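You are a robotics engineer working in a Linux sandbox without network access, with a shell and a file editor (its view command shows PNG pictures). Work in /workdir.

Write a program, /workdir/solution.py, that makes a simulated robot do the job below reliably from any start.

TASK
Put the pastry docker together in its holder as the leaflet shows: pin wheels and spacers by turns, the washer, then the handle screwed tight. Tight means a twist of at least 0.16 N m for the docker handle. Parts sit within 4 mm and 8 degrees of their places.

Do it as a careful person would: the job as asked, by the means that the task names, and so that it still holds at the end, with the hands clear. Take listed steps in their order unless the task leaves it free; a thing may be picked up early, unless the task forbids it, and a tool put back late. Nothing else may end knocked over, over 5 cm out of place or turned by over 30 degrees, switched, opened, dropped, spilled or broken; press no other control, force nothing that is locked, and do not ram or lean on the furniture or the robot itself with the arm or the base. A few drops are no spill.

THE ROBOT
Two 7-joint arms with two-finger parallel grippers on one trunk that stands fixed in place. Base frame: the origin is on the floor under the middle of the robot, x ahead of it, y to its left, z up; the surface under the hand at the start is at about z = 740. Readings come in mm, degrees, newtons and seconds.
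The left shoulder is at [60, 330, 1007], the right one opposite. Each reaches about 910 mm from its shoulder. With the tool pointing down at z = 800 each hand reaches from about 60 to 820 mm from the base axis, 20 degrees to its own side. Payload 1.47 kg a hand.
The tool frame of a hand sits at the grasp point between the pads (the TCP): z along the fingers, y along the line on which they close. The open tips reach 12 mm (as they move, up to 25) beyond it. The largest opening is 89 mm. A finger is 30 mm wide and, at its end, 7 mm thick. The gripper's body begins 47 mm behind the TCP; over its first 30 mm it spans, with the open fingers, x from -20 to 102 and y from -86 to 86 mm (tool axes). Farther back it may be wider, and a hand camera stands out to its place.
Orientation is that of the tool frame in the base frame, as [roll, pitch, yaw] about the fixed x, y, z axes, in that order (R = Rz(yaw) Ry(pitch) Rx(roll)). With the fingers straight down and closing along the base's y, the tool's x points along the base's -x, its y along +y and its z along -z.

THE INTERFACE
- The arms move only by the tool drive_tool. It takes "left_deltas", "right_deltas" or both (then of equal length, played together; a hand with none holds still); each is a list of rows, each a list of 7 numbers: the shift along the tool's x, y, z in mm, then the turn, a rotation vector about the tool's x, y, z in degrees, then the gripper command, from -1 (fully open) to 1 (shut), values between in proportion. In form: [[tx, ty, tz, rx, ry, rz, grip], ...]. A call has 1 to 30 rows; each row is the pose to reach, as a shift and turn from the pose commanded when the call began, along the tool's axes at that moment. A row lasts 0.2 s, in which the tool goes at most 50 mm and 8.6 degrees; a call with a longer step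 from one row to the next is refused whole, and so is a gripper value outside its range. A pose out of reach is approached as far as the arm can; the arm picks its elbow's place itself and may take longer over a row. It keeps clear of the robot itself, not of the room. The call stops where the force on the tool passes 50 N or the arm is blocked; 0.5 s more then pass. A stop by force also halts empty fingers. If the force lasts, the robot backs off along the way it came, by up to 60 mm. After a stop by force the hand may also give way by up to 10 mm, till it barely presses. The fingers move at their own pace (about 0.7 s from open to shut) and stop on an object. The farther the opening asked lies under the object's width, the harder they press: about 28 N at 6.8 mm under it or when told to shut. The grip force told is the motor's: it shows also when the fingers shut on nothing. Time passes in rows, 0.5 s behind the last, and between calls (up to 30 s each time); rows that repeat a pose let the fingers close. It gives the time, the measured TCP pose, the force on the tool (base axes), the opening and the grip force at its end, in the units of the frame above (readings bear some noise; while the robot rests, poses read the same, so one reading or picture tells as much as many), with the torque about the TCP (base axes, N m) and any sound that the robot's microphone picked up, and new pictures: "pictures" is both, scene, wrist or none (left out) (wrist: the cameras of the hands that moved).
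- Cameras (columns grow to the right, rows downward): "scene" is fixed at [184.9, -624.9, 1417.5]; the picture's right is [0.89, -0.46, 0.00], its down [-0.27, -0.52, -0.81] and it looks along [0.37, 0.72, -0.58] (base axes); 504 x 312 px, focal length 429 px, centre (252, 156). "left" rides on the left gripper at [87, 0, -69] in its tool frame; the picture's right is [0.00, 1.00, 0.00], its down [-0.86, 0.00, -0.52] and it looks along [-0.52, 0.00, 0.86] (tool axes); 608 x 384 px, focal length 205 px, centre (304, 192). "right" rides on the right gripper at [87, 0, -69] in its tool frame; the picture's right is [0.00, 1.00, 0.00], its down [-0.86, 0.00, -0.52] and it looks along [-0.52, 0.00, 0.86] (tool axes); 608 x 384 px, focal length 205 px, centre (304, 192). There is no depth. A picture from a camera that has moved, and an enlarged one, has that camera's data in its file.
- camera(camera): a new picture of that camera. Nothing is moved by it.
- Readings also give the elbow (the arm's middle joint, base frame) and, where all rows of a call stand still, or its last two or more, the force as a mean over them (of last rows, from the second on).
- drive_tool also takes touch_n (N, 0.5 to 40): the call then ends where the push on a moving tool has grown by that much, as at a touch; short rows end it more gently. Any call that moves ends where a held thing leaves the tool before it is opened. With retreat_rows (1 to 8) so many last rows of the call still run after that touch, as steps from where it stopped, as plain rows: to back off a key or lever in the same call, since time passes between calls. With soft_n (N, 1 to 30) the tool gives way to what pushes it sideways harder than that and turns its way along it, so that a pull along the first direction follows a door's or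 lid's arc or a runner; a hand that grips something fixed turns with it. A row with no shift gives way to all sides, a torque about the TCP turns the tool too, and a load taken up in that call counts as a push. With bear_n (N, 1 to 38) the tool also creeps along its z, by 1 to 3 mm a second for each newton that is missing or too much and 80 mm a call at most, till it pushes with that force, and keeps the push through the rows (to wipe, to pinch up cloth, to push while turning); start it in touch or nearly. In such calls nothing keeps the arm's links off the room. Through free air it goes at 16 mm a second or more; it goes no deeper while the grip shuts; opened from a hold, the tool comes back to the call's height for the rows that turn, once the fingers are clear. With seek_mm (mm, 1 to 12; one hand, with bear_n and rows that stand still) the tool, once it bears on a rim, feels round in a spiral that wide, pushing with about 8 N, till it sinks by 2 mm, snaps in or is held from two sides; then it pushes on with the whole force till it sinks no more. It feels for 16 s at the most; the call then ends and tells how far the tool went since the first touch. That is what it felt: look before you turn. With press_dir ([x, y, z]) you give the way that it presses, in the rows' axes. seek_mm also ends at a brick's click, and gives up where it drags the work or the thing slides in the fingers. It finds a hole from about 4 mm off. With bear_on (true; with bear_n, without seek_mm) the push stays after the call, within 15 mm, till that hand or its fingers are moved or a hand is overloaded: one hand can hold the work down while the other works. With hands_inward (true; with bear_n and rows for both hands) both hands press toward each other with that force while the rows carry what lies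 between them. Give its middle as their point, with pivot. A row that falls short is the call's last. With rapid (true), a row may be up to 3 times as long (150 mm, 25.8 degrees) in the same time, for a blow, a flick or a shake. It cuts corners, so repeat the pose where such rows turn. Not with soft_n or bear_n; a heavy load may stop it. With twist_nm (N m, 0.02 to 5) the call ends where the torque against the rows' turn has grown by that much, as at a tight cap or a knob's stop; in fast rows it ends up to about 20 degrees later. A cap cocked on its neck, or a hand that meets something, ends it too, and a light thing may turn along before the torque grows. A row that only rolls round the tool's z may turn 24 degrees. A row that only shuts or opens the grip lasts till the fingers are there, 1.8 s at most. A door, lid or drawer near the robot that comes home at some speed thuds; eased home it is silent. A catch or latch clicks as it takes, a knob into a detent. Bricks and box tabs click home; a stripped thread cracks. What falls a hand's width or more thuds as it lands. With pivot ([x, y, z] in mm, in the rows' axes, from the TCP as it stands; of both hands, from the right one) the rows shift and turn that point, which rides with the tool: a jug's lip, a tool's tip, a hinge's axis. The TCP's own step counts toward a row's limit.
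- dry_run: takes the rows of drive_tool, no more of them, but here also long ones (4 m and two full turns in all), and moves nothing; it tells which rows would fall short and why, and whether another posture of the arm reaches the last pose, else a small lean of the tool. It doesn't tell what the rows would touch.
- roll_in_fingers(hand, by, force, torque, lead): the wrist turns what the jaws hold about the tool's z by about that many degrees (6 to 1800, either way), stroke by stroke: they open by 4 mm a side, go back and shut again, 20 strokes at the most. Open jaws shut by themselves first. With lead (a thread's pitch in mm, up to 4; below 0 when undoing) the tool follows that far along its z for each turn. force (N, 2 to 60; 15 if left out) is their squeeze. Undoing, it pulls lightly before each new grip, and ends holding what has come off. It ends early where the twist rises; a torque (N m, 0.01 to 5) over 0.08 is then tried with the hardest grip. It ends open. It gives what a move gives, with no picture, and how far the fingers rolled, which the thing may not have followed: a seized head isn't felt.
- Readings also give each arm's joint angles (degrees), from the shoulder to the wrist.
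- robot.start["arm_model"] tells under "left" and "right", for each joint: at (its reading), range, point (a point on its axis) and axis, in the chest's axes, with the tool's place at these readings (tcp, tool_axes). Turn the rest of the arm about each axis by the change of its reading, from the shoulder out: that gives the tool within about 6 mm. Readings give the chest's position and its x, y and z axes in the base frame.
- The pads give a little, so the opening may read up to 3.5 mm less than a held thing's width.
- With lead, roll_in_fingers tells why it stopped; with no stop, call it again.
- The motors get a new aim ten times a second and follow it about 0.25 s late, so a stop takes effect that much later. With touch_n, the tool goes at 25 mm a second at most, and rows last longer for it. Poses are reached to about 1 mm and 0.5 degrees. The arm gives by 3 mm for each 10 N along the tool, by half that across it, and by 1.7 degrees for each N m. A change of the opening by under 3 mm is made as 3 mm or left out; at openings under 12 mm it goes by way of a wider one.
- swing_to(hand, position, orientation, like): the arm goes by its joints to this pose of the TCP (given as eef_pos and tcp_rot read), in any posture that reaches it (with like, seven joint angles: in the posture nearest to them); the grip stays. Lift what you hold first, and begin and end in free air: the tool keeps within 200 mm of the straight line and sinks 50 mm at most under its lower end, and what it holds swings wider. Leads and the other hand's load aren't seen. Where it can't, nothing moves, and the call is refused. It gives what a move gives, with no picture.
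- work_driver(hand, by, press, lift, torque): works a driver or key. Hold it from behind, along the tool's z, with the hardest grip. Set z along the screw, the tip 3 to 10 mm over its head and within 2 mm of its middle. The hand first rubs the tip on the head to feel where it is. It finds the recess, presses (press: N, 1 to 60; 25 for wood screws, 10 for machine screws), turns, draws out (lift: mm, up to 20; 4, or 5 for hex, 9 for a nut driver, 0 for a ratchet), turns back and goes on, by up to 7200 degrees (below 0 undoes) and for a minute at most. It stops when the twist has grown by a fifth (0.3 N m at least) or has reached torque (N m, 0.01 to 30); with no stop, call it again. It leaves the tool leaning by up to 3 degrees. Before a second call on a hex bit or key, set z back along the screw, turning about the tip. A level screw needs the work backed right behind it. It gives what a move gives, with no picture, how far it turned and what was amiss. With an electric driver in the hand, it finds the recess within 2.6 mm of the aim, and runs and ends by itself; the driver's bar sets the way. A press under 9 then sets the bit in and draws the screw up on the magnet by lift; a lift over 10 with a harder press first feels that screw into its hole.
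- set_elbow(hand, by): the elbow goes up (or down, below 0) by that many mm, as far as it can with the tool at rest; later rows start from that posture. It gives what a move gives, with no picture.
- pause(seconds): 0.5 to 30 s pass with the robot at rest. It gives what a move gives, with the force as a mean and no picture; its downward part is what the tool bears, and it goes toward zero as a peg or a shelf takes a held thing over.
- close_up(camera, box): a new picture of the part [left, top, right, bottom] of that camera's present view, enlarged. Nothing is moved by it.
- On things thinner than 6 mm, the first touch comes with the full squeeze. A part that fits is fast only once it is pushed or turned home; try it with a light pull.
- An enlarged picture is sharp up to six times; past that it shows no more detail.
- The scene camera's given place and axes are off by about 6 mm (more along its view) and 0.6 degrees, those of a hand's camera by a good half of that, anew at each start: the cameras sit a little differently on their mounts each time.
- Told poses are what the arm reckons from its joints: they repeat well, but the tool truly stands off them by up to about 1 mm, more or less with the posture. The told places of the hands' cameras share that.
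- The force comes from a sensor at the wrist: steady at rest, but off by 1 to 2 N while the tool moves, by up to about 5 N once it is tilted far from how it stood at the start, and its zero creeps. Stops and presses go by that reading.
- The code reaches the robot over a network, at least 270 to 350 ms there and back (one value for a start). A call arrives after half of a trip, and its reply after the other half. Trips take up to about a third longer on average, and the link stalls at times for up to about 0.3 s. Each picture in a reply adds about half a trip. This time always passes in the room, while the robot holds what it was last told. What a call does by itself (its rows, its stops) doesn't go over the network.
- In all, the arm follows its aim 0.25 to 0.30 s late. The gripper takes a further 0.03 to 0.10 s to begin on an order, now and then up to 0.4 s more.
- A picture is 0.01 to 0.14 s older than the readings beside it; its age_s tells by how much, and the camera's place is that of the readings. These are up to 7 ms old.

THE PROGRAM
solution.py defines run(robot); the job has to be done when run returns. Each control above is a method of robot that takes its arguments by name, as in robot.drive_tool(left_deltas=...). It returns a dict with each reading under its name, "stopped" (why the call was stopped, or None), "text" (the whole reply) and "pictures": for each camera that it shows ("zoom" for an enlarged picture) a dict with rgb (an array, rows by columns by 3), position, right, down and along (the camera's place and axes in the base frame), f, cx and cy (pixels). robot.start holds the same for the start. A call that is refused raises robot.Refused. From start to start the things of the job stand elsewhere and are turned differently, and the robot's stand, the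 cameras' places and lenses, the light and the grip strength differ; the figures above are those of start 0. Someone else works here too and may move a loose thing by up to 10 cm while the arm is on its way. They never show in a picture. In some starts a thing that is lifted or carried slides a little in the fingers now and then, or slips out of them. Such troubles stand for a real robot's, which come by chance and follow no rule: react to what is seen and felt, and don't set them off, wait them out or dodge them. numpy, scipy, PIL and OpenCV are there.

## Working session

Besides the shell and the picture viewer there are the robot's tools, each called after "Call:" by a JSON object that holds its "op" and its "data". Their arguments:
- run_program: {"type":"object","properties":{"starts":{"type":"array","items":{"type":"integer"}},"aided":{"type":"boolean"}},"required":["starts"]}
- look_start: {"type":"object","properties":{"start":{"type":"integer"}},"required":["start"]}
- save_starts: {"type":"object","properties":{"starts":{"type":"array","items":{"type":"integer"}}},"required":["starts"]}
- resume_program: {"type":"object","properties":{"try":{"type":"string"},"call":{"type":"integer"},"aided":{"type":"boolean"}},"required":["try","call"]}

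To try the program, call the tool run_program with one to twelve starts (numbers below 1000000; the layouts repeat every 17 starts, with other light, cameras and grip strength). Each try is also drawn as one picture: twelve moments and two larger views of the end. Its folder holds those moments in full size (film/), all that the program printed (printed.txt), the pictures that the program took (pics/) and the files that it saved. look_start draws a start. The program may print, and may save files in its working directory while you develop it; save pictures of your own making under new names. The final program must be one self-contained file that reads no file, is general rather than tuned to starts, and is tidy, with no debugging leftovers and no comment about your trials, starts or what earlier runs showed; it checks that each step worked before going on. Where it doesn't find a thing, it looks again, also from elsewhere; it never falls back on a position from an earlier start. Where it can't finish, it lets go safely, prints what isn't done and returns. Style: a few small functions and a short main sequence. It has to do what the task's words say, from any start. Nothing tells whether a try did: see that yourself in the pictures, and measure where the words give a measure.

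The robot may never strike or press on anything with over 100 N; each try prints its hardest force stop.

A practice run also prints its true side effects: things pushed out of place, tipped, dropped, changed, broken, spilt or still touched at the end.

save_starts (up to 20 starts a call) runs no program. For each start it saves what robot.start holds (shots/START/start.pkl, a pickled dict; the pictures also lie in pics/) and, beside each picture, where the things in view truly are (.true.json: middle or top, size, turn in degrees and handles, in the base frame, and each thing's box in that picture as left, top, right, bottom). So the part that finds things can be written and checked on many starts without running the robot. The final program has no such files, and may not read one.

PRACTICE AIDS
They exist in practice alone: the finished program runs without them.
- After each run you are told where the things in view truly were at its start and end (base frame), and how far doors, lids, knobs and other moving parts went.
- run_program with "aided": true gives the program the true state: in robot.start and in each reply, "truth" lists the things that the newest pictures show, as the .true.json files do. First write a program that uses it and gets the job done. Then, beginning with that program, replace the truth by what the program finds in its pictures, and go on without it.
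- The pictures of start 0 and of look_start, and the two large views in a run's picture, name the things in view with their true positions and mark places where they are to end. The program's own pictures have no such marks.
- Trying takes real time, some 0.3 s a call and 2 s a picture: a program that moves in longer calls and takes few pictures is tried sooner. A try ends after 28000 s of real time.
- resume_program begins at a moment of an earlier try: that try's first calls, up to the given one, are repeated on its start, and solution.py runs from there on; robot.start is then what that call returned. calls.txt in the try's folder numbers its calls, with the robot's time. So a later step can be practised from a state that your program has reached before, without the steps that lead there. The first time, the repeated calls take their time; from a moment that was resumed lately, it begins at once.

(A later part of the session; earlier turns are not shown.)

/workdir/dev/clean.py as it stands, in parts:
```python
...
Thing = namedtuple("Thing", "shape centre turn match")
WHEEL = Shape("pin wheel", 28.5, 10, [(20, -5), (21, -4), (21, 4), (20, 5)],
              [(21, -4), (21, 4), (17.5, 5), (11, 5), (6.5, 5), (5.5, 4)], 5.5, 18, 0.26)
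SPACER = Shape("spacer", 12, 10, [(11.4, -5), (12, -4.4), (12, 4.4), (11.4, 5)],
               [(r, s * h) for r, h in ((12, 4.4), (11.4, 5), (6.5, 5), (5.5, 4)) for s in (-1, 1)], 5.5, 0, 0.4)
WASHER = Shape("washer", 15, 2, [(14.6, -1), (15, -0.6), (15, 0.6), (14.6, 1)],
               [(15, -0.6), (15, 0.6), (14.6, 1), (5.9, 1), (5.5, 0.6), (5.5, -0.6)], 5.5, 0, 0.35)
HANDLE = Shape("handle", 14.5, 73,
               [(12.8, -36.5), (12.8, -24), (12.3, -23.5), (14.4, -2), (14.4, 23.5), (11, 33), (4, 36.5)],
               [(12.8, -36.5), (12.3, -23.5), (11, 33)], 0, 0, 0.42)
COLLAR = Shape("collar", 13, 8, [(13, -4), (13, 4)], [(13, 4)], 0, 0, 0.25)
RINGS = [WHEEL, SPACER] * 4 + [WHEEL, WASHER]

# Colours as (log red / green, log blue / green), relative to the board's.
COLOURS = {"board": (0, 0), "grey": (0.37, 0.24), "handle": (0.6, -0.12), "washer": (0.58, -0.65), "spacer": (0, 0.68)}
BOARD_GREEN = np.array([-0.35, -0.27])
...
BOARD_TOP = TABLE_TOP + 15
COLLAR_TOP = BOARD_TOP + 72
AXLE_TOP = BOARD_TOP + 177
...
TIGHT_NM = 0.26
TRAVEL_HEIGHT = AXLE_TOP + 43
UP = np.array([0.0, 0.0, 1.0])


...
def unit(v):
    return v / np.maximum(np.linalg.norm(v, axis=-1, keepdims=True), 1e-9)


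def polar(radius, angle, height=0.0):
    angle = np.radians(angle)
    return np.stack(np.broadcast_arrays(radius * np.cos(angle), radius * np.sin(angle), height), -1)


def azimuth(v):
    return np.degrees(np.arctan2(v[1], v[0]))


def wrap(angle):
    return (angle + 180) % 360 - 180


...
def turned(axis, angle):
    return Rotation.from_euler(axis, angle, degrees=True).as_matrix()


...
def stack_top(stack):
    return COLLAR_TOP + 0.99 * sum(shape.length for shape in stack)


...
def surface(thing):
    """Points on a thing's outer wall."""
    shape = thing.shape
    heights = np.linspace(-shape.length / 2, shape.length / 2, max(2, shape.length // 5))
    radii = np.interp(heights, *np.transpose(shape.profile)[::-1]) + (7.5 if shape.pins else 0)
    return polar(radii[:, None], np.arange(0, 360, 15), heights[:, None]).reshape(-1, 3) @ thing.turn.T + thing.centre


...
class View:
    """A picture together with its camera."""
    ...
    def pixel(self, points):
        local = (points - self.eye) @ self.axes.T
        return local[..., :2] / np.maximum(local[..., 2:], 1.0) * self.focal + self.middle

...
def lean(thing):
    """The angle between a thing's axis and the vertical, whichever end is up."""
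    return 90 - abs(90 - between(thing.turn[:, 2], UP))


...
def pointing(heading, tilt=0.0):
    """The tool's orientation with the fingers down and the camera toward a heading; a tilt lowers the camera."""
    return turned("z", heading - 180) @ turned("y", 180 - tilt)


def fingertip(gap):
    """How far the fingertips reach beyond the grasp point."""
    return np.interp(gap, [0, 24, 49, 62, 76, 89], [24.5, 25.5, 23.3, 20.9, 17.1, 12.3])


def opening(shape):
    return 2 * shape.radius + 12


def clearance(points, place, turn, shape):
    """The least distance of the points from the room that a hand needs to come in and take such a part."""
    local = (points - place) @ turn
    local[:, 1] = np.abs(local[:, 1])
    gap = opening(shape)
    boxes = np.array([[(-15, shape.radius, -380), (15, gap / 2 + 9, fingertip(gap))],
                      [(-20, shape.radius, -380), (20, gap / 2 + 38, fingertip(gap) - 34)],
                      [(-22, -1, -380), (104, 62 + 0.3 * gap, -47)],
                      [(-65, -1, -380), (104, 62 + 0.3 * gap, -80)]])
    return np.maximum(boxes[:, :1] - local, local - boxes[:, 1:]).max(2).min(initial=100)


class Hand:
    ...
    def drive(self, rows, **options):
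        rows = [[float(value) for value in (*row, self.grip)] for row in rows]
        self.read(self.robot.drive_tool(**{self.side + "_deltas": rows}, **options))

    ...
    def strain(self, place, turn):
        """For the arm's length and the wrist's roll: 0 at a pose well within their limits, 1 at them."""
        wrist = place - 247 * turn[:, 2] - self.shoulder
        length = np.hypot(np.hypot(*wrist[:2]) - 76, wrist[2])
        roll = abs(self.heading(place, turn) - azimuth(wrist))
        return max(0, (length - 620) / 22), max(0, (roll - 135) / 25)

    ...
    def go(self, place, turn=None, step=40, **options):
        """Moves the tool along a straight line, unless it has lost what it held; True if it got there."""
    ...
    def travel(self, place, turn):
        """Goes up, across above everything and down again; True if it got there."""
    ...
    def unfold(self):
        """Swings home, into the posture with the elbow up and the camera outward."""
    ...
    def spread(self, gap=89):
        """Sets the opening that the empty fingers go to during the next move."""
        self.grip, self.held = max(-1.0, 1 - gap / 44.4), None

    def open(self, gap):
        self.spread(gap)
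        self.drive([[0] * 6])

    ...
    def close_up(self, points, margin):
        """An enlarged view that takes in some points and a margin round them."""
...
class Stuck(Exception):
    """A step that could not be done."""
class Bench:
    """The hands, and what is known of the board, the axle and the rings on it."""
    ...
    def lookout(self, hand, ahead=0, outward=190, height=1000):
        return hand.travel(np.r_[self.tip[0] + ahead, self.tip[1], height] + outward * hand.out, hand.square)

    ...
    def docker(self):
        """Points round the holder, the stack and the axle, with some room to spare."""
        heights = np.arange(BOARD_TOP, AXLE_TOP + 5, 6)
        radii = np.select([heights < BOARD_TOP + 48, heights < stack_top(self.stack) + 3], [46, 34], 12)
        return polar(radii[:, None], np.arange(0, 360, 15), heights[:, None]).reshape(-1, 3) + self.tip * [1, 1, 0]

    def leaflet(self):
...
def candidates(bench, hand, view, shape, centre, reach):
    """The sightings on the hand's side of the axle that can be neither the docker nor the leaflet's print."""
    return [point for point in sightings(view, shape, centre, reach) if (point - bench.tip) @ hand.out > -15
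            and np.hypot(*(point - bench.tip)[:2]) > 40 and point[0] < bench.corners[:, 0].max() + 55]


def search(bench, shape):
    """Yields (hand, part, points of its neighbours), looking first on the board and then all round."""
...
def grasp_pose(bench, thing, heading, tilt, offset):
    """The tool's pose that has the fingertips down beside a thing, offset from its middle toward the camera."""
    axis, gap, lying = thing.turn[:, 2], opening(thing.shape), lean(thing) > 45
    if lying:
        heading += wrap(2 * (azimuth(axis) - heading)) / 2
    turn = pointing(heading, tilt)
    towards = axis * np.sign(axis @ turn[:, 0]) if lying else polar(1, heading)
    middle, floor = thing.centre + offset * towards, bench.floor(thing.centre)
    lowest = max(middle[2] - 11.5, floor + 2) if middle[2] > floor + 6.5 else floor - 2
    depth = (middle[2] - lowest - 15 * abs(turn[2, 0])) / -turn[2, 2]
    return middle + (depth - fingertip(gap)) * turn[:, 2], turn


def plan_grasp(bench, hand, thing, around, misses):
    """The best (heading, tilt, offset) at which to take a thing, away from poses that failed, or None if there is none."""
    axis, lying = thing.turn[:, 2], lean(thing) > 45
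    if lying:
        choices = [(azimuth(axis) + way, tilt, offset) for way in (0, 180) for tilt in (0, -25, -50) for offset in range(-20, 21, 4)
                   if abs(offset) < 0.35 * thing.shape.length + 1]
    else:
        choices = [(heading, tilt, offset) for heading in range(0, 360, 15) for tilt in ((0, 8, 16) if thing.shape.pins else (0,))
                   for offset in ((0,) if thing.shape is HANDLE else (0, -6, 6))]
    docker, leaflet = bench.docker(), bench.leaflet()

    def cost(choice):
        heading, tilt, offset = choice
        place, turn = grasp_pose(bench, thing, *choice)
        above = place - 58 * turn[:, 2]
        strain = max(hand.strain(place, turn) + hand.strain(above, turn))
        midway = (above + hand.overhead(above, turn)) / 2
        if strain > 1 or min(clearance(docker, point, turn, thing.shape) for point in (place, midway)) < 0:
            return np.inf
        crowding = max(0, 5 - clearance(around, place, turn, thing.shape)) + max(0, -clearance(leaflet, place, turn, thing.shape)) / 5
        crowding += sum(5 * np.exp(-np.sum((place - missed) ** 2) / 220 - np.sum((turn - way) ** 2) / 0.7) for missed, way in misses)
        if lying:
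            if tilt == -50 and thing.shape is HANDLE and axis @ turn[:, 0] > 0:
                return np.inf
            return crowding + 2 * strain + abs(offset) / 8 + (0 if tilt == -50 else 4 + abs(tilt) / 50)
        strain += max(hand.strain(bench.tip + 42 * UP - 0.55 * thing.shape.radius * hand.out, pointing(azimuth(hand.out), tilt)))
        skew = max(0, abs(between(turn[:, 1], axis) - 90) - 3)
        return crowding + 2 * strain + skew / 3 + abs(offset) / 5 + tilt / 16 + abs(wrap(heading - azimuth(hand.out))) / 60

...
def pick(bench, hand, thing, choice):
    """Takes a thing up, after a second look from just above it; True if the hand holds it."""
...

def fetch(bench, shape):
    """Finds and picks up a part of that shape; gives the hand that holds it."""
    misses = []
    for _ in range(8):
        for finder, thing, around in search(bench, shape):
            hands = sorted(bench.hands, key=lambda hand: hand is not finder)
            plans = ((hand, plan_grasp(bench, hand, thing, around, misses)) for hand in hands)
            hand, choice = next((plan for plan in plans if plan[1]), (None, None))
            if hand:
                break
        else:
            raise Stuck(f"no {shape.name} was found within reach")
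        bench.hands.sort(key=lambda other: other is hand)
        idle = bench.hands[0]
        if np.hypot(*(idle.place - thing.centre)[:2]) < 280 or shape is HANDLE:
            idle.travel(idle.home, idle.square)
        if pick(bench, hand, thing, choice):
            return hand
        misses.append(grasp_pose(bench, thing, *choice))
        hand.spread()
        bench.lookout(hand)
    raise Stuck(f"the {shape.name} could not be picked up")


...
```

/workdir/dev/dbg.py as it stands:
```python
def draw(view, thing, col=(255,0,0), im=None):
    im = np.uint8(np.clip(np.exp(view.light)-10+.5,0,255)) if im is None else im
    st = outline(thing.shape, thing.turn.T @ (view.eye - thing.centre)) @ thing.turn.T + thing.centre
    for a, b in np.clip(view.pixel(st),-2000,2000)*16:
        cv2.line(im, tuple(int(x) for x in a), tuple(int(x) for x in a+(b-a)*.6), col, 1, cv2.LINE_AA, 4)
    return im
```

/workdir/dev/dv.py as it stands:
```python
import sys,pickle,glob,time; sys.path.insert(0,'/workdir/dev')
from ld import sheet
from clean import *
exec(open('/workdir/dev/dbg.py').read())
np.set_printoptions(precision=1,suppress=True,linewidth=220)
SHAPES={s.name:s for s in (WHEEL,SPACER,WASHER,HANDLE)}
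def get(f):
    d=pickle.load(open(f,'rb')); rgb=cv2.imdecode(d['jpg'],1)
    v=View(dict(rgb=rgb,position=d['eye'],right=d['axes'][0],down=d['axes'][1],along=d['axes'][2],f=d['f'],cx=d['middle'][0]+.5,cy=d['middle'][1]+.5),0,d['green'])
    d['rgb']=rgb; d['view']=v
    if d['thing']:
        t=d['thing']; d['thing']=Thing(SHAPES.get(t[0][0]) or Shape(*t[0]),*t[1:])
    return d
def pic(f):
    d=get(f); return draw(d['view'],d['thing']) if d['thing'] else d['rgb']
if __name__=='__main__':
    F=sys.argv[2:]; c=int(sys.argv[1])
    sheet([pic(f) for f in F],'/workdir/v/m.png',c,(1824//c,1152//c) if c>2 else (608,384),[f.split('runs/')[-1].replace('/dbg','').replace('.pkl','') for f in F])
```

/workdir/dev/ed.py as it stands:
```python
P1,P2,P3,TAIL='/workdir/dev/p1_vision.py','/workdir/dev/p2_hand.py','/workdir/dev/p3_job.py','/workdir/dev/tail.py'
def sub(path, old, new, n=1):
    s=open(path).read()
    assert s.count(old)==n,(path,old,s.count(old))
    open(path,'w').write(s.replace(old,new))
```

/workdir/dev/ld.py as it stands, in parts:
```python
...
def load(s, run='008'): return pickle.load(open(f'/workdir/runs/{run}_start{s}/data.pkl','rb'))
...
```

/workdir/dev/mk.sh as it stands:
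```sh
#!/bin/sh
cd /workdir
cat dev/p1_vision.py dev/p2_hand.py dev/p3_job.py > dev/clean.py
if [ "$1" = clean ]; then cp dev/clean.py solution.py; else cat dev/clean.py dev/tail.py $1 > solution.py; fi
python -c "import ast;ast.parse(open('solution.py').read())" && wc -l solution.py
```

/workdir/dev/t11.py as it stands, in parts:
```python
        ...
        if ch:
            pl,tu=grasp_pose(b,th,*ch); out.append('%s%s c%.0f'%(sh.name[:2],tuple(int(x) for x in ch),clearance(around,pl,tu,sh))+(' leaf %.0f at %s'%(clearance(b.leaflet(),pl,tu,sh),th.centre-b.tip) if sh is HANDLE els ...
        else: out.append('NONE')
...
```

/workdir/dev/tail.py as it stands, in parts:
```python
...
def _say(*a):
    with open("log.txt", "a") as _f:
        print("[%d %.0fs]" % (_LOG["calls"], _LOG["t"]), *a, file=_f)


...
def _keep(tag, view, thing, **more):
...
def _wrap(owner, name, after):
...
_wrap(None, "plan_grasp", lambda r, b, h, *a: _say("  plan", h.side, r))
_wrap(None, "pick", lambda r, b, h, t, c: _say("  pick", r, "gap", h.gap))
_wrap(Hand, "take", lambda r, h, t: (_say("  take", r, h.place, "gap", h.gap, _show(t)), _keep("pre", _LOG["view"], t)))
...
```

View /workdir/v/m.png

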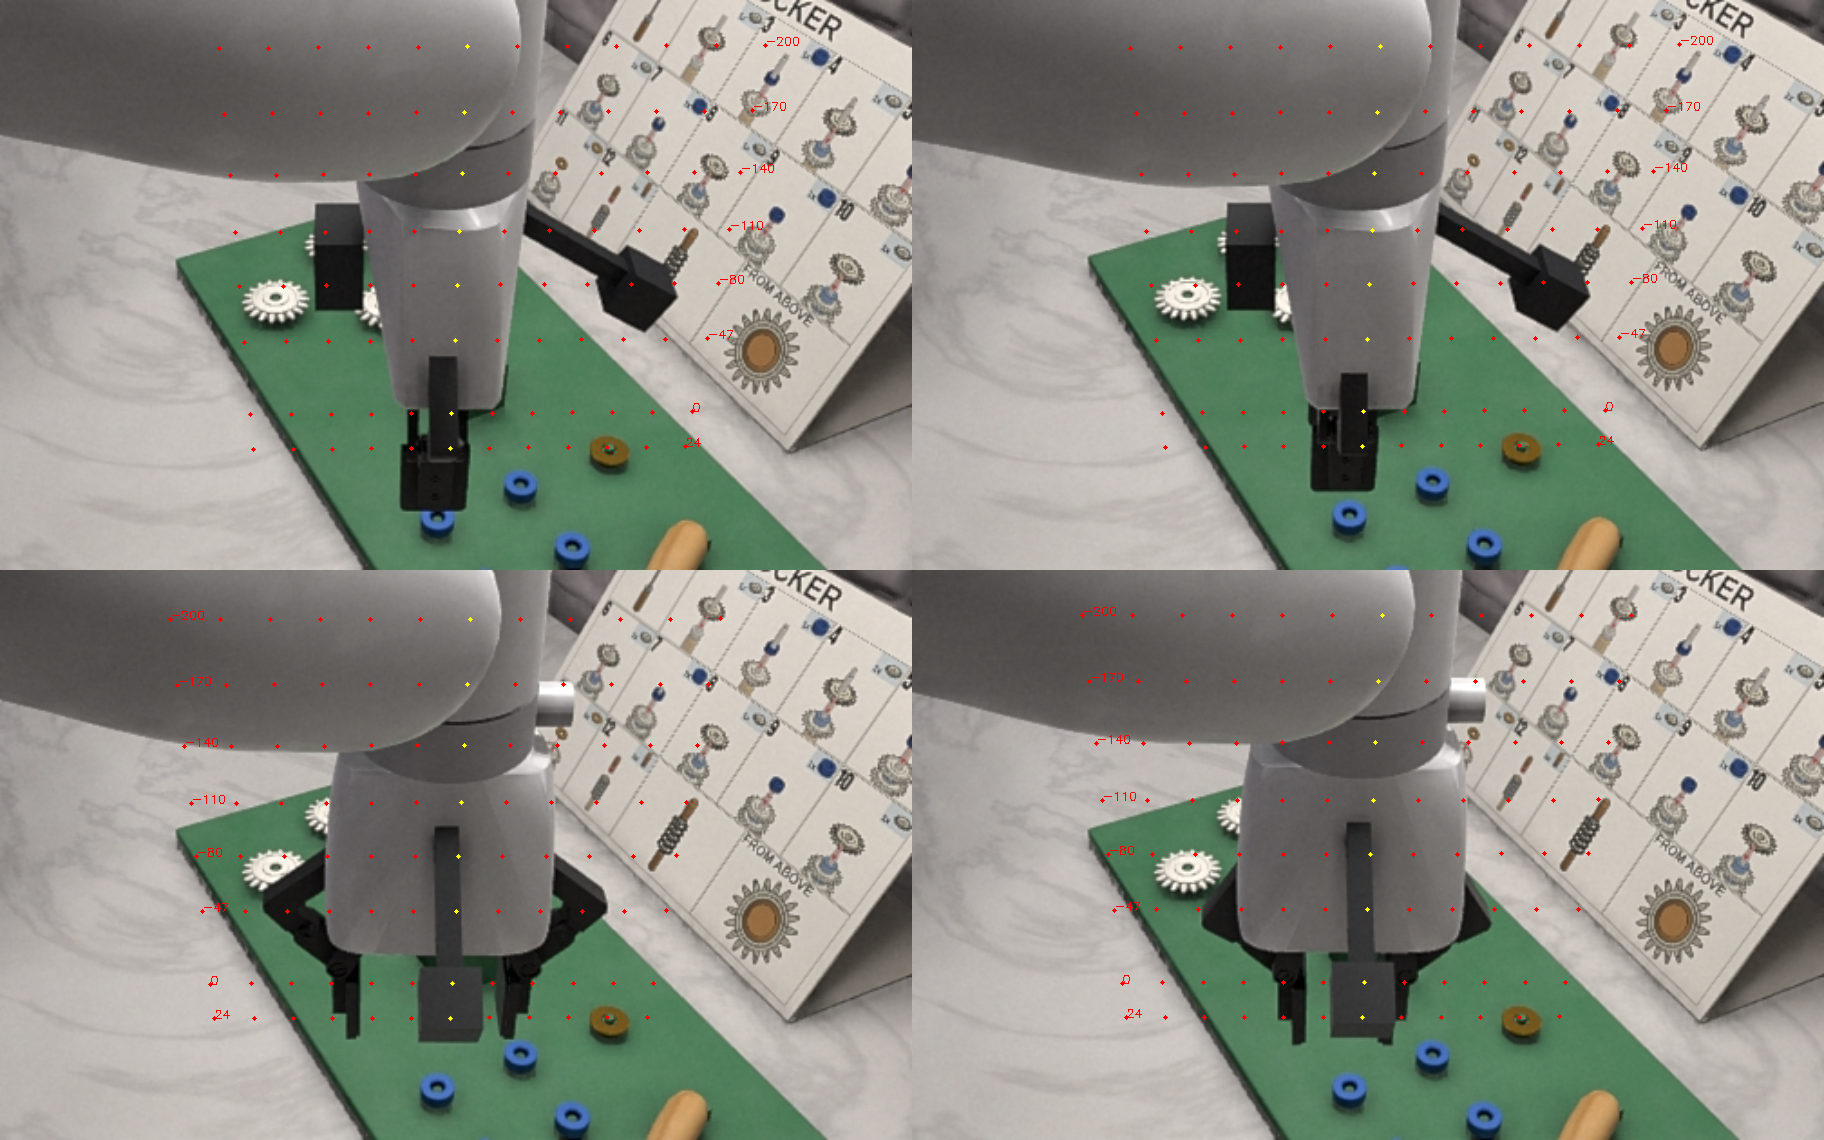

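```bash
cd /workdir; cp -r dev/p1_vision.py dev/p1.bak012; cp dev/p2_hand.py dev/p2.bak012; cp dev/p3_job.py dev/p3.bak012; cd dev; python - <<'E'
from ed import *
sub(P2,'''def clearance(points, place, turn, shape):
    """The least distance of the points from the room that a hand needs to come in and take such a part."""
    local = (points - place) @ turn
    local[:, 1] = np.abs(local[:, 1])
    gap = opening(shape)
    boxes = np.array([[(-15, shape.radius, -380), (15, gap / 2 + 9, fingertip(gap))],
                      [(-20, shape.radius, -380), (20, gap / 2 + 38, fingertip(gap) - 34)],
                      [(-22, -1, -380), (104, 62 + 0.3 * gap, -47)],
                      [(-65, -1, -380), (104, 62 + 0.3 * gap, -80)]])
    return np.maximum(boxes[:, :1] - local, local - boxes[:, 1:]).max(2).min(initial=100)
''','''def clearance(points, place, turn, gap):
    """The least distance of the points from the room that a hand with that opening needs to come in and grip."""
    local = (points - place) @ turn
    local[:, 1] = np.abs(local[:, 1])
    boxes = np.array([[(-15, gap / 2 - 6, -380), (15, gap / 2 + 9, fingertip(gap))],
                      [(-20, gap / 2 - 6, -380), (20, gap / 2 + 38, fingertip(gap) - 34)],
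                      [(-22, -99, -380), (22, 56 + 0.36 * gap, -47)],
                      [(-38, -99, -380), (38, 58, -80)],
                      [(-62, -99, -380), (0, 26, -80)],
                      [(0, -99, -380), (104, 20, -47)]])
    return np.maximum(boxes[:, :1] - local, local - boxes[:, 1:]).max(2).min(initial=100)
''')
sub(P3,'''        """Points round the holder, the stack and the axle, with some room to spare."""
        heights = np.arange(BOARD_TOP, AXLE_TOP + 5, 6)
        radii = np.select([heights < BOARD_TOP + 48, heights < stack_top(self.stack) + 3], [46, 34], 12)
        return polar(radii[:, None], np.arange(0, 360, 15), heights[:, None]).reshape(-1, 3) + self.tip * [1, 1, 0]
''','''        """Points round the square holder, the stack and the axle, with some room to spare."""
        angles, heights = np.arange(0, 360, 15), np.arange(BOARD_TOP, AXLE_TOP + 5, 6)[:, None]
        levels = [heights < top for top in (BOARD_TOP + 50, COLLAR_TOP - 6, stack_top(self.stack) + 6)]
        radii = np.select(levels, [28 / np.abs(polar(1, angles)).max(1), 17, 33], 11)
        return polar(radii, angles + azimuth(self.corners[1] - self.corners[0]), heights).reshape(-1, 3) + self.tip * [1, 1, 0]
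''')
sub(P3,"np.hypot(*(point - bench.tip)[:2]) > 40","np.hypot(*(point - bench.tip)[:2]) > 30")
sub(P3,'''    axis, lying = thing.turn[:, 2], lean(thing) > 45
    if lying:
        choices''','''    axis, gap, lying = thing.turn[:, 2], opening(thing.shape), lean(thing) > 45
    if lying:
        choices''')
sub(P3,'''        choices = [(heading, tilt, offset) for heading in range(0, 360, 15) for tilt in ((0, 8, 16) if thing.shape.pins else (0,))
                   for offset in ((0,) if thing.shape is HANDLE else (0, -6, 6))]
''','''        holds = {HANDLE.name: [(0, 0)], WASHER.name: RING_HOLDS[:3]}.get(thing.shape.name, RING_HOLDS)
        choices = [(heading, *hold) for heading in range(0, 360, 15) for hold in holds]
''')
sub(P1,'''RINGS = [WHEEL, SPACER] * 4 + [WHEEL, WASHER]
''','''RINGS = [WHEEL, SPACER] * 4 + [WHEEL, WASHER]
# The (tilt, offset) of the hand at which the pads still cover the middle of a ring that lies flat.
RING_HOLDS = [(0, 0), (0, -6), (0, 6), (8, 0), (8, -6), (8, 6), (16, 0), (16, -6)]
''')
sub(P3,"min(clearance(docker, point, turn, thing.shape) for point","min(clearance(docker, point, turn, gap) for point")
sub(P3,"clearance(around, place, turn, thing.shape)) + max(0, -clearance(leaflet, place, turn, thing.shape)) / 5","clearance(around, place, turn, gap)) + max(0, -clearance(leaflet, place, turn, gap)) / 5")
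sub(P3,'''def fetch(bench, shape):
    """Finds and picks up a part of that shape; gives the hand that holds it."""
    misses = []
    for _ in range(8):
        for finder, thing, around in search(bench, shape):
            hands = sorted(bench.hands, key=lambda hand: hand is not finder)
            plans = ((hand, plan_grasp(bench, hand, thing, around, misses)) for hand in hands)
            hand, choice = next((plan for plan in plans if plan[1]), (None, None))
            if hand:
                break
        else:
            raise Stuck(f"no {shape.name} was found within reach")
        bench.hands.sort(key=lambda other: other is hand)
        idle = bench.hands[0]
        if np.hypot(*(idle.place - thing.centre)[:2]) < 280 or shape is HANDLE:
            idle.travel(idle.home, idle.square)
        if pick(bench, hand, thing, choice):
            return hand
        misses.append(grasp_pose(bench, thing, *choice))
        hand.spread()
        bench.lookout(hand)
    raise Stuck(f"the {shape.name} could not be picked up")
''','''def drag_pose(bench, thing, way, slant, side):
    """The tool's pose that has the edge of the shut fingertips on a thing's top, with the hand slanting one way."""
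    turn = pointing(way + 90 * side) @ turned("x", slant * side)
    top = np.r_[thing.centre[:2], surface(thing)[:, 2].max()] + 6 * unit((thing.centre - bench.tip) * [1, 1, 0])
    return top - fingertip(0) * turn[:, 2] + 7 * np.sign(turn[2, 1]) * turn[:, 1], turn


def plan_drag(bench, hand, thing, around, misses):
    """The best (way, slant, side) at which to draw a thing away from the docker, or None if there is none."""
    docker, outward = bench.docker(), azimuth(thing.centre - bench.tip)

    def cost(choice):
        way, slant, _ = choice
        place, turn = drag_pose(bench, thing, *choice)
        poses = place, place + polar(DRAG, way), place - 58 * turn[:, 2]
        room = min(clearance(docker, point, turn, 0) for point in poses)
        if room < 0 or max(max(hand.strain(point, turn)) for point in poses) > 1:
            return np.inf
        blocked = np.linalg.norm(around - thing.centre - polar(DRAG, way), axis=1).min(initial=99) < thing.shape.radius + 5
        return abs(wrap(way - outward)) / 60 + abs(wrap(way - azimuth(hand.out))) / 120 + slant / 30 + blocked - min(room, 4) / 4

    choices = [(way, slant, side) for way in range(0, 360, 15) for slant in (25, 35, 45, 55) for side in (-1, 1)]
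    best = min(choices, key=cost)
    return best if cost(best) < np.inf and np.hypot(*(thing.centre - bench.tip)[:2]) < 130 else None


def drag(bench, hand, thing, choice):
    """Presses lightly on a thing with the shut fingertips and slides it over the board."""
    place, turn = drag_pose(bench, thing, *choice)
    hand.spread(0)
    if not hand.travel(place - 58 * turn[:, 2], turn):
        return
    if hand.go(place + 5 * UP - 4 * turn[:, 2], turn, step=15, touch_n=6):
        hand.go(place - 6 * UP, turn, step=2, touch_n=2)
        slide = [[*polar(length, choice[0]) @ hand.turn, 0, 0, 0] for length in [0, 0, *np.linspace(0, DRAG, 10)]]
        hand.drive(slide, bear_n=4, press_dir=(-UP @ hand.turn).tolist())
        hand.go(hand.place + 8 * UP, step=8)
    hand.go(hand.place - 50 * turn[:, 2], step=15)


def choose(bench, shape, misses):
    """The first part of that shape that a hand can pick up or else drag clear: (hand, part, plan, choice)."""
    for finder, thing, around in search(bench, shape):
        for plan in (plan_grasp, plan_drag):
            for hand in sorted(bench.hands, key=lambda other: other is not finder):
                choice = plan(bench, hand, thing, around, misses)
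                if choice:
                    return hand, thing, plan, choice
    raise Stuck(f"no {shape.name} was found within reach")


def fetch(bench, shape):
    """Finds and picks up a part of that shape; gives the hand that holds it."""
    misses = []
    for _ in range(10):
        hand, thing, plan, choice = choose(bench, shape, misses)
        bench.hands.sort(key=lambda other: other is hand)
        idle = bench.hands[0]
        if np.hypot(*(idle.place - thing.centre)[:2]) < 280 or shape is HANDLE:
            idle.travel(idle.home, idle.square)
        if plan is plan_drag:
            drag(bench, hand, thing, choice)
        elif pick(bench, hand, thing, choice):
            return hand
        else:
            misses.append(grasp_pose(bench, thing, *choice))
        hand.spread()
        bench.lookout(hand)
    raise Stuck(f"the {shape.name} could not be picked up")
''')
sub(P1,"TRAVEL_HEIGHT = AXLE_TOP + 43\n","TRAVEL_HEIGHT = AXLE_TOP + 43\nDRAG = 45\n")
sub(TAIL,'_wrap(None, "pick",','_wrap(None, "plan_drag", lambda r, b, h, *a: _say("  plan_drag", h.side, r))\n_wrap(None, "drag", lambda r, b, h, t, c: _say("  DRAG", h.place))\n_wrap(None, "pick",')
E
cd ..; dev/mk.sh; sed -i 's/clearance(around,pl,tu,sh)/clearance(around,pl,tu,opening(sh))/; s/clearance(b.leaflet(),pl,tu,sh)/clearance(b.leaflet(),pl,tu,opening(sh))/' dev/t11.py; python dev/t11.py | cut -c1-260
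cat > dev/t22.py <<'E'
import sys,time,pickle; sys.path.insert(0,'dev')
from clean import *
class R: pass
r=R(); r.start=pickle.load(open('shots/0/start.pkl','rb'))
b=Bench(r)
print(drag_pose(type('B',(),dict(tip=np.zeros(3)))(),Thing(WHEEL,np.array([0,60,760.]),np.eye(3),1),90,35,1), drag_pose(type('B',(),dict(tip=np.zeros(3)))(),Thing(WHEEL,np.array([0,60,760.]),np.eye(3),1),90,35,-1))
for ax in ((590,-20),(640,-70)):
  b.tip=np.r_[ax,932.]; b.corners=np.float32(b.tip[:2]+[[-140,-280],[140,-280],[140,280],[-140,280]])
  for sh,n in ((WHEEL,8),(SPACER,7),(WASHER,9)):
    b.stack=RINGS[:n]; print(ax,sh.name)
    for ang in range(0,360,30):
        out=[]
        u=polar(1,ang)
        d0=min(d for d in range(30,100) if np.linalg.norm(np.maximum(np.abs(d*u[:2])-26,0))>=sh.radius)
        for d in (d0,d0+12,d0+25,d0+40,d0+60):
            th=Thing(sh,np.r_[b.tip[:2],755+sh.length/2]+d*u,np.eye(3),1)
            hs=b.hands if u[1]>=0 else b.hands[::-1]
            res=next(((p.__name__[5],h.side[0],c) for p in (plan_grasp,plan_drag) for h in hs for c in [p(b,h,th,np.zeros((0,3)),[])] if c),None)
            out.append('%d:%s'%(d,'NONE' if res is None else res[0]+res[1]+str(res[2]).replace(' ','')))
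        print('  ',ang,' '.join(o.ljust(22) for o in out))
E
python dev/t22.py
```

```text
1089 solution.py
0 [590. -20.] 2.8s pi(90,0,0) c19 sp(270,0,0) c22 pi(90,0,0) c19 sp(270,0,0) c22 pi(90,0,0) c19 sp(270,0,0) c26 pi(90,0,0) c19 sp(270,0,0) c10 pi(90,0,0) c100 wa(270,0,0) c45 ha(29,0,0) c100 leaf 36 at [  36. -220. -164.]
1 [590.  30.] 2.9s pi(90,0,0) c19 sp(270,0,0) c22 pi(90,0,0) c19 sp(270,0,0) c22 pi(90,0,0) c19 sp(270,0,0) c26 pi(90,0,0) c19 sp(270,0,0) c30 pi(90,0,0) c100 wa(270,0,0) c17 ha(-13,-25,0) c100 leaf 23 at [ 110. -167. -164.]
2 [640. -20.] 3.0s pi(90,16,0) c16 sp(270,0,0) c22 pi(90,16,0) c16 sp(270,0,0) c22 pi(90,16,0) c18 sp(270,0,0) c26 pi(90,16,0) c13 sp(270,0,0) c30 pi(90,16,0) c100 wa(270,0,0) c45 ha(12,-50,0) c100 leaf 40 at [ 105. -221. -163.]
3 [ 590. -120.] 2.8s pi(90,16,0) c16 sp(270,0,0) c22 pi(90,16,0) c16 sp(270,0,0) c22 pi(90,16,0) c18 sp(270,0,0) c5 pi(90,16,0) c13 sp(0,0,-6) c3 pi(90,16,0) c100 wa(270,0,0) c11 ha(94,-50,0) c100 leaf 73 at [   9. -167. -164.]
4 [590. -20.] 2.9s pi(90,0,0) c19 sp(270,0,0) c22 pi(90,0,0) c19 sp(270,0,0) c22 pi(90,0,0) c19 sp(270,0,0) c26 pi(90,0,0) c19 sp(270,0,0) c30 pi(90,0,0) c100 wa(270,0,0) c46 ha(-20,-25,0) c100 leaf 10 at [ 132. -200. -164.]
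5 [590. -20.] 2.8s pi(90,0,0) c19 sp(270,0,0) c22 pi(90,0,0) c19 sp(270,0,0) c22 pi(90,0,0) c19 sp(270,0,0) c26 pi(90,0,0) c19 sp(270,0,0) c30 pi(90,0,0) c100 wa(270,0,0) c8 ha(307,-25,0) c100 leaf 3 at [ 135. -157. -164.]
6 [590. -20.] 2.9s pi(90,0,0) c19 sp(270,0,0) c22 pi(90,0,0) c19 sp(270,0,0) c22 pi(90,0,0) c19 sp(270,0,0) c26 pi(90,0,0) c19 sp(270,0,0) c30 pi(90,0,0) c100 wa(270,0,0) c17 ha(341,-50,0) c100 leaf 7 at [ 154. -168. -168.]
7 [640. -70.] 2.6s pi(90,16,0) c16 sp(270,0,0) c22 pi(90,16,0) c16 sp(270,0,0) c20 pi(90,16,0) c18 sp(270,0,0) c26 pi(90,16,0) c13 sp(270,0,0) c12 pi(90,16,0) c100 wa(270,0,0) c45 ha(304,-50,0) c100 leaf 84 at [  18. -234. -164.]
8 [590. -20.] 3.0s pi(90,0,0) c19 sp(270,0,0) c22 pi(90,0,0) c19 sp(270,0,0) c22 pi(90,0,0) c19 sp(270,0,0) c26 pi(90,0,0) c19 sp(270,0,0) c30 pi(90,0,0) c100 wa(270,0,0) c14 ha(15,-25,0) c100 leaf 13 at [ 128. -157. -164.]
9 [ 590. -120.] 2.7s pi(90,16,0) c16 sp(270,0,0) c22 pi(90,16,0) c16 sp(270,0,0) c22 pi(90,16,0) c18 sp(270,0,0) c26 pi(90,16,0) c13 sp(270,0,0) c30 pi(90,16,0) c100 wa(270,0,0) c45 ha(96,-50,16) c100 leaf 1 at [ 110. -231. -164.]
10 [590. -70.] 2.8s pi(90,8,0) c17 sp(270,0,0) c22 pi(90,8,0) c17 sp(270,0,0) c22 pi(90,8,0) c20 sp(270,0,0) c21 pi(90,8,0) c16 sp(30,0,-6) c6 pi(90,8,0) c100 wa(270,0,0) c21 ha(339,-50,0) c100 leaf 80 at [  30. -173. -163.]
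11 [590. -20.] 3.0s pi(90,0,0) c19 sp(270,0,0) c22 pi(90,0,0) c19 sp(270,0,0) c22 pi(90,0,0) c19 sp(270,0,0) c26 pi(90,0,0) c19 sp(270,0,0) c30 pi(90,0,0) c100 wa(270,0,0) c45 ha(56,0,0) c100 leaf 17 at [  95. -223. -164.]
12 [590. -20.] 2.7s pi(90,0,0) c19 sp(270,0,0) c22 pi(90,0,0) c19 sp(270,0,0) c22 pi(90,0,0) c19 sp(270,0,0) c26 pi(90,0,0) c19 sp(270,0,0) c10 pi(90,0,0) c100 wa(255,0,0) c6 ha(270,0,0) c100 leaf 42 at [  75. -210. -141.]
13 [590. -20.] 2.7s pi(90,0,0) c19 sp(270,0,0) c22 pi(90,0,0) c19 sp(270,0,0) c22 pi(90,0,0) c19 sp(270,0,0) c26 pi(90,0,0) c19 sp(270,0,0) c8 pi(90,0,0) c100 wa(270,0,0) c45 ha(9,-50,0) c100 leaf 88 at [  36. -209. -164.]
14 [590. -70.] 2.9s pi(90,8,0) c17 sp(270,0,0) c22 pi(90,8,0) c17 sp(270,0,0) c22 pi(90,8,0) c20 sp(270,0,0) c25 pi(90,8,0) c16 sp(270,0,0) c12 pi(90,8,0) c100 wa(270,0,0) c25 ha(330,-50,0) c100 leaf 46 at [  81. -181. -164.]
15 [590.  80.] 2.8s pi(90,0,0) c19 sp(270,8,0) c23 pi(90,0,0) c19 sp(270,8,0) c23 pi(90,0,0) c19 sp(270,8,0) c10 pi(90,0,0) c19 sp(270,8,0) c16 pi(90,0,0) c100 wa(255,0,0) c4 ha(122,0,0) c100 leaf 29 at [  71. -156. -163.]
16 [590. -20.] 2.9s pi(90,0,0) c19 sp(270,0,0) c22 pi(90,0,0) c19 sp(270,0,0) c22 pi(90,0,0) c19 sp(270,0,0) c26 pi(90,0,0) c19 sp(270,0,0) c11 pi(90,0,0) c100 wa(270,0,0) c24 ha(52,-50,0) c100 leaf 52 at [  69. -191. -164.]
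(array([-2.94947121e-15,  7.43185584e+01,  7.89084260e+02]), array([[-1.00000000e+00,  7.02428547e-17,  1.00317193e-16],
       [ 0.00000000e+00,  8.19152044e-01, -5.73576436e-01],
       [-1.22464680e-16, -5.73576436e-01, -8.19152044e-01]])) (array([1.93074162e-15, 7.43185584e+01, 7.89084260e+02]), array([[ 1.00000000e+00,  1.70560048e-16, -3.00743382e-17],
       [ 1.22464680e-16, -8.19152044e-01, -5.73576436e-01],
       [-1.22464680e-16,  5.73576436e-01, -8.19152044e-01]]))
(590, -20) pin wheel
   0 55:dl(60,35,-1)        67:dl(75,35,-1)        80:gr(315,8,6)         95:gr(315,0,0)         115:gl(90,16,0)       
   30 63:dl(60,25,-1)        75:gl(75,16,0)         88:gl(75,8,0)          103:gl(75,0,0)         123:gl(90,8,0)        
   60 63:dl(60,25,-1)        75:gl(90,16,0)         88:gl(90,8,0)          103:gl(90,0,0)         123:gl(90,0,0)        
   90 55:dl(90,35,-1)        67:gl(90,16,0)         80:gl(90,16,0)         95:gl(90,0,0)          115:gl(90,0,0)        
   120 63:dl(120,25,-1)       75:gl(90,16,0)         88:gl(90,8,0)          103:gl(90,0,0)         123:gl(90,0,0)        
   150 63:dl(150,25,-1)       75:gl(105,16,0)        88:gl(105,8,0)         103:gl(90,8,0)         123:gl(90,0,0)        
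   180 55:dl(180,35,-1)       67:gl(180,16,0)        80:gl(180,16,0)        95:gl(45,0,0)          115:gl(90,0,0)        
   210 63:dr(210,25,-1)       75:gr(255,16,0)        88:gr(255,8,0)         103:gr(255,0,0)        123:gr(270,0,0)       
   240 63:dr(240,25,-1)       75:gr(270,16,0)        88:gr(270,8,0)         103:gr(270,0,0)        123:gr(270,0,0)       
   270 55:dr(270,35,1)        67:gr(270,16,0)        80:gr(270,16,0)        95:gr(270,0,0)         115:gr(270,0,0)       
   300 63:dr(300,25,1)        75:gr(270,16,0)        88:gr(270,8,0)         103:gr(270,0,0)        123:gr(270,0,0)       
   330 63:dr(315,25,-1)       75:gr(285,16,0)        88:gr(285,8,0)         103:gr(285,0,0)        123:gr(270,0,0)       
(590, -20) spacer
   0 38:dr(300,55,1)        50:dl(75,55,-1)        63:dl(75,35,-1)        78:gl(60,16,0)         98:gl(75,16,0)        
   30 44:dl(75,55,-1)        56:dl(60,35,-1)        69:gl(45,16,0)         84:gl(75,8,0)          104:gl(90,0,0)        
   60 44:dl(75,45,-1)        56:dl(60,35,-1)        69:gl(75,16,0)         84:gl(75,8,0)          104:gl(90,0,0)        
   90 38:dl(90,55,-1)        50:dl(90,35,-1)        63:dl(90,25,-1)        78:gl(90,16,0)         98:gl(90,0,0)         
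   120 44:dl(105,45,-1)       56:dl(120,35,-1)       69:gl(105,16,0)        84:gl(75,8,0)          104:gl(90,0,0)        
   150 44:dl(165,45,-1)       56:dl(150,35,-1)       69:gl(165,16,0)        84:gl(105,8,0)         104:gl(90,0,0)        
   180 38:dl(180,55,-1)       50:dl(180,35,-1)       63:dl(180,25,-1)       78:gl(180,16,0)        98:gl(45,0,0)         
   210 44:dr(195,45,-1)       56:dr(210,35,-1)       69:gl(195,16,0)        84:gr(255,8,0)         104:gr(270,0,0)       
   240 44:dr(255,45,-1)       56:dr(240,35,-1)       69:gr(255,16,0)        84:gr(255,8,0)         104:gr(270,0,0)       
   270 38:dr(270,55,1)        50:dr(270,35,1)        63:dr(270,25,1)        78:gr(270,16,0)        98:gr(270,0,0)        
   300 44:dr(285,45,1)        56:dr(300,35,1)        69:gr(285,16,0)        84:gr(255,8,0)         104:gr(270,0,0)       
   330 44:dr(285,55,1)        56:dr(300,35,1)        69:gr(315,16,0)        84:gr(285,8,0)         104:gr(270,0,0)       
(590, -20) washer
   0 41:dl(60,45,-1)        53:dl(75,45,-1)        66:dl(75,35,-1)        81:dl(75,25,-1)        101:gr(315,0,0)       
   30 48:dl(75,45,-1)        60:dl(60,35,-1)        73:dl(60,25,-1)        88:dl(60,25,-1)        108:gl(90,0,0)        
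   60 48:dl(75,35,-1)        60:dl(60,25,-1)        73:dl(60,25,-1)        88:dl(60,25,-1)        108:gl(90,0,0)        
   90 41:dl(90,45,-1)        53:dl(90,35,-1)        66:dl(90,25,-1)        81:dl(90,25,-1)        101:gl(90,0,0)        
   120 48:dl(105,35,-1)       60:dl(120,25,-1)       73:dl(120,25,-1)       88:dl(120,25,-1)       108:gl(90,0,0)        
   150 48:dl(150,45,-1)       60:dl(150,25,-1)       73:dl(150,25,-1)       88:dl(150,25,-1)       108:gl(90,0,0)        
   180 41:dl(180,45,-1)       53:dl(180,35,-1)       66:dl(180,25,-1)       81:dl(180,25,-1)       101:gl(45,0,0)        
   210 48:dr(210,45,-1)       60:dr(210,25,-1)       73:dr(210,25,-1)       88:dr(210,25,-1)       108:gr(270,0,0)       
   240 48:dr(255,35,-1)       60:dr(240,25,-1)       73:dr(240,25,-1)       88:dr(240,25,-1)       108:gr(270,0,0)       
   270 41:dr(270,45,1)        53:dr(270,35,1)        66:dr(270,25,1)        81:dr(270,25,1)        101:gr(270,0,0)       
   300 48:dr(285,35,1)        60:dr(300,25,1)        73:dr(300,25,1)        88:dr(300,25,1)        108:gr(270,0,0)       
   330 48:dr(285,45,1)        60:dr(315,25,-1)       73:dr(300,25,1)        88:dr(300,25,1)        108:gr(270,0,0)       
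(640, -70) pin wheel
   0 55:dl(90,45,-1)        67:dl(90,45,-1)        80:dl(90,35,-1)        95:dl(90,45,-1)        115:gr(225,8,-6)      
   30 63:dl(75,35,-1)        75:dl(90,25,-1)        88:gl(90,16,0)         103:dl(90,25,-1)       123:gl(120,16,0)      
   60 63:dl(75,25,-1)        75:gl(90,16,0)         88:gl(90,16,0)         103:gl(90,16,0)        123:gl(90,16,0)       
   90 55:dl(90,35,-1)        67:gl(90,16,0)         80:gl(90,16,0)         95:gl(90,16,0)         115:gl(90,16,0)       
   120 63:dl(120,25,-1)       75:gl(90,16,0)         88:gl(90,16,0)         103:gl(90,16,0)        123:gl(90,16,0)       
   150 63:dl(150,25,-1)       75:gl(105,16,0)        88:gl(90,16,0)         103:gl(90,16,0)        123:gl(90,16,0)       
   180 55:dl(180,35,-1)       67:gl(180,16,0)        80:gl(180,16,0)        95:gl(180,16,0)        115:gl(90,16,0)       
   210 63:dr(210,25,-1)       75:gr(255,16,0)        88:gr(255,8,0)         103:gr(255,0,0)        123:gr(270,0,0)       
   240 63:dr(240,25,-1)       75:gr(270,16,0)        88:gr(270,8,0)         103:gr(270,0,0)        123:gr(270,0,0)       
   270 55:dr(270,35,1)        67:gr(270,16,0)        80:gr(270,16,0)        95:gr(270,0,0)         115:gr(270,0,0)       
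   300 63:dr(300,25,-1)       75:gr(270,16,0)        88:gr(270,8,0)         103:gr(270,0,0)        123:gr(270,0,0)       
   330 63:dr(285,35,1)        75:gr(285,16,0)        88:gr(285,8,0)         103:gr(270,8,0)        123:gr(255,8,0)       
(640, -70) spacer
   0 38:NONE                50:dl(90,55,-1)        63:dl(90,45,-1)        78:dl(90,35,-1)        98:dl(90,45,-1)       
   30 44:dl(75,55,-1)        56:dl(75,35,-1)        69:dl(90,25,-1)        84:gl(90,16,0)         104:gl(120,16,0)      
   60 44:dl(75,45,-1)        56:dl(75,35,-1)        69:gl(75,16,0)         84:gl(90,16,0)         104:gl(90,16,0)       
   90 38:dl(90,55,-1)        50:dl(90,35,-1)        63:dl(90,25,-1)        78:gl(90,16,0)         98:gl(90,16,0)        
   120 44:dl(105,45,-1)       56:dl(120,35,-1)       69:gl(105,16,0)        84:gl(90,16,0)         104:gl(90,16,0)       
   150 44:dl(165,45,-1)       56:dl(150,35,-1)       69:gl(165,16,0)        84:gl(90,16,0)         104:gl(90,16,0)       
   180 38:dl(180,55,-1)       50:dl(180,35,-1)       63:dl(180,25,-1)       78:gl(180,16,0)        98:gl(105,16,0)       
   210 44:dr(195,45,-1)       56:dr(210,35,-1)       69:gr(225,16,0)        84:gr(255,8,0)         104:gr(270,0,0)       
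   240 44:dr(255,45,1)        56:dr(240,35,-1)       69:gr(255,16,0)        84:gr(255,8,0)         104:gr(270,0,0)       
   270 38:dr(270,55,1)        50:dr(270,35,1)        63:dr(270,25,1)        78:gr(270,16,0)        98:gr(270,0,0)        
   300 44:dr(285,45,1)        56:dr(300,35,-1)       69:gr(285,16,0)        84:gr(255,8,0)         104:gr(270,0,0)       
   330 44:dr(285,55,1)        56:dr(285,35,1)        69:dr(285,25,1)        84:gr(285,8,0)         104:gr(270,8,0)       
(640, -70) washer
   0 41:dl(75,55,-1)        53:dl(90,45,-1)        66:dl(90,45,-1)        81:dl(90,35,-1)        101:dl(105,35,-1)     
   30 48:dl(75,45,-1)        60:dl(75,35,-1)        73:dl(90,25,-1)        88:dl(90,25,-1)        108:dl(90,35,-1)      
   60 48:dl(75,35,-1)        60:dl(75,25,-1)        73:dl(75,25,-1)        88:dl(75,25,-1)        108:gl(90,0,0)        
   90 41:dl(90,45,-1)        53:dl(90,35,-1)        66:dl(90,25,-1)        81:dl(90,25,-1)        101:gl(90,0,0)        
   120 48:dl(105,35,-1)       60:dl(120,25,-1)       73:dl(120,25,-1)       88:dl(120,25,-1)       108:gl(90,0,0)        
   150 48:dl(150,45,-1)       60:dl(150,25,-1)       73:dl(150,25,-1)       88:dl(150,25,-1)       108:gl(90,0,0)        
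   180 41:dl(180,45,-1)       53:dl(180,35,-1)       66:dl(180,25,-1)       81:dl(180,25,-1)       101:gl(45,0,0)        
   210 48:dr(210,45,-1)       60:dr(210,25,-1)       73:dr(210,25,-1)       88:dr(210,25,-1)       108:gr(270,0,0)       
   240 48:dr(255,35,1)        60:dr(240,25,-1)       73:dr(240,25,-1)       88:dr(240,25,-1)       108:gr(270,0,0)       
   270 41:dr(270,45,1)        53:dr(270,35,1)        66:dr(270,25,1)        81:dr(270,25,1)        101:gr(270,0,0)       
   300 48:dr(285,35,1)        60:dr(300,25,-1)       73:dr(300,25,-1)       88:dr(300,25,-1)       108:gr(270,0,0)       
   330 48:dr(285,45,1)        60:dr(285,35,1)        73:dr(285,25,1)        88:dr(285,25,1)        108:gr(270,0,0)       
```

```bash
cd /workdir/dev; python - <<'E'
from ed import *
sub(P3,"for slant in (25, 35, 45, 55) for side","for slant in (25, 35, 45) for side")
sub(P3,"+ 6 * unit((thing.centre - bench.tip) * [1, 1, 0])","+ 8 * unit((thing.centre - bench.tip) * [1, 1, 0])")
sub(P3,"hand.drive(slide, bear_n=4, press_dir","hand.drive(slide, bear_n=4, touch_n=14, press_dir")
sub(P2,"[(-20, gap / 2 - 6, -380), (20, gap / 2 + 38, fingertip(gap) - 34)],","[(-20, gap / 2 - 6, -380), (20, gap / 2 + 24, fingertip(gap) - 26)],\n                      [(-20, gap / 2 - 6, -380), (20, gap / 2 + 38, fingertip(gap) - 48)],")
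E
cat > x_geom.py <<'E'

def run(robot):
    b = Bench(robot)
    h = b.hands[1]
    b.hands[0].unfold(); h.unfold()
    for k, (hd, gap, sl) in enumerate(((63, 0, 0), (63, 36, 0), (63, 69, 0), (63, 0, 1))):
        h.spread(gap)
        h.go(np.array([420., -250, 1000]), pointing(hd, -30 * (1 - sl)) if not sl else pointing(hd))
        h.drive([[0] * 6] * 3)
        v = View(robot.camera(camera="scene")["pictures"]["scene"])
        c = v.pixel(h.place - 50 * h.turn[:, 2])
        p = robot.close_up(camera="scene", box=[int(max(0, c[0] - 128)), int(max(0, c[1] - 80)), int(min(504, c[0] + 128)), int(min(312, c[1] + 80))])["pictures"]["zoom"]
        _keep("geom%d" % k, View(p), None, place=h.place, turn=h.turn, gap=h.gap)
E
sed -i 's/pointing(hd, -30 \* (1 - sl))/pointing(hd, 35)/' x_geom.py
cd ..; dev/mk.sh dev/x_geom.py
```

```text
1103 solution.py
```

Call:
{"op": "run_program", "data": {"starts": [0]}}

```text
start 0: the program ran to its end; ended at 32 s after 18 calls; force stops 0; side effects: none; picture: runs/014_start0/film.png
truly, at the start (base frame, mm): pin wheel middle [675.0, 195.0, 767.0], turned -90.0 degrees; spacer middle [505.0, -130.0, 764.0], turned -90.0 degrees; pin wheel middle [675.0, 95.0, 767.0], turned -83.0 degrees; spacer middle [505.0, -195.0, 764.0], turned -90.0 degrees; pin wheel middle [585.0, 195.0, 767.0], turned -76.0 degrees; spacer middle [575.0, -130.0, 764.0], turned -90.0 degrees; pin wheel middle [585.0, 95.0, 767.0], turned -69.0 degrees; spacer middle [575.0, -195.0, 764.0], turned -90.0 degrees; pin wheel middle [502.0, 145.0, 767.0], turned -62.0 degrees; brass washer middle [655.0, -130.0, 764.0], turned -90.0 degrees; docker handle middle [626.0, -240.0, 768.0], turned 120.0 degrees; docker axle middle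 [590.0, -20.0, 844.0], turned -90.0 degrees; green prep board middle [590.0, -20.0, 770.0], turned -90.0 degrees
truly, at the end (base frame, mm): pin wheel middle [675.0, 195.0, 767.0], turned -90.0 degrees; spacer middle [505.0, -130.0, 764.0], turned -90.0 degrees; pin wheel middle [675.0, 95.0, 767.0], turned -83.0 degrees; spacer middle [505.0, -195.0, 764.0], turned -90.0 degrees; pin wheel middle [585.0, 195.0, 767.0], turned -76.0 degrees; spacer middle [575.0, -130.0, 764.0], turned -90.0 degrees; pin wheel middle [585.0, 95.0, 767.0], turned -69.0 degrees; spacer middle [575.0, -195.0, 764.0], turned -90.0 degrees; pin wheel middle [502.0, 145.0, 767.0], turned -62.0 degrees; brass washer middle [655.0, -130.0, 764.0], turned -90.0 degrees; docker handle middle [626.0, -240.0, 768.0], turned 120.0 degrees; docker axle middle [590.0, -20.0, 844.0], turned -90.0 degrees; green prep board middle [590.0, -20.0, 770.0], turned -90.0 degrees
```

```bash
cd /workdir; cat > dev/t21.py <<'E'
import sys; sys.path.insert(0,'dev')
from dv import *
from PIL import Image
ims=[]
for k,f in enumerate(sorted(glob.glob('runs/014_start0/dbg/*geom*.pkl'))):
    d=get(f); v=d['view']; im=cv2.resize(d['rgb'],(912,570)); s=912/d['rgb'].shape[1]
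    im=np.uint8(255*(im/255.)**0.6)
    P=lambda p: np.int32((v.pixel(d['place']+np.array(p,float)@d['turn'].T)+.5)*s)
    for z in (24,10,0,-10,-20,-30,-47,-60,-80,-110,-140):
        for x in range(-80,81,10):
            p=P([0,x,z])
            cv2.circle(im,tuple(int(a) for a in p),1,(255,0,0) if x else (255,255,0),-1)
        cv2.putText(im,str(z),tuple(int(a) for a in p),0,.4,(255,0,0))
    ims.append(im)
Image.fromarray(np.vstack([np.hstack(ims[:2]),np.hstack(ims[2:])])).save('v/m.png')
E
python dev/t21.py
```

```text
(no output)
```

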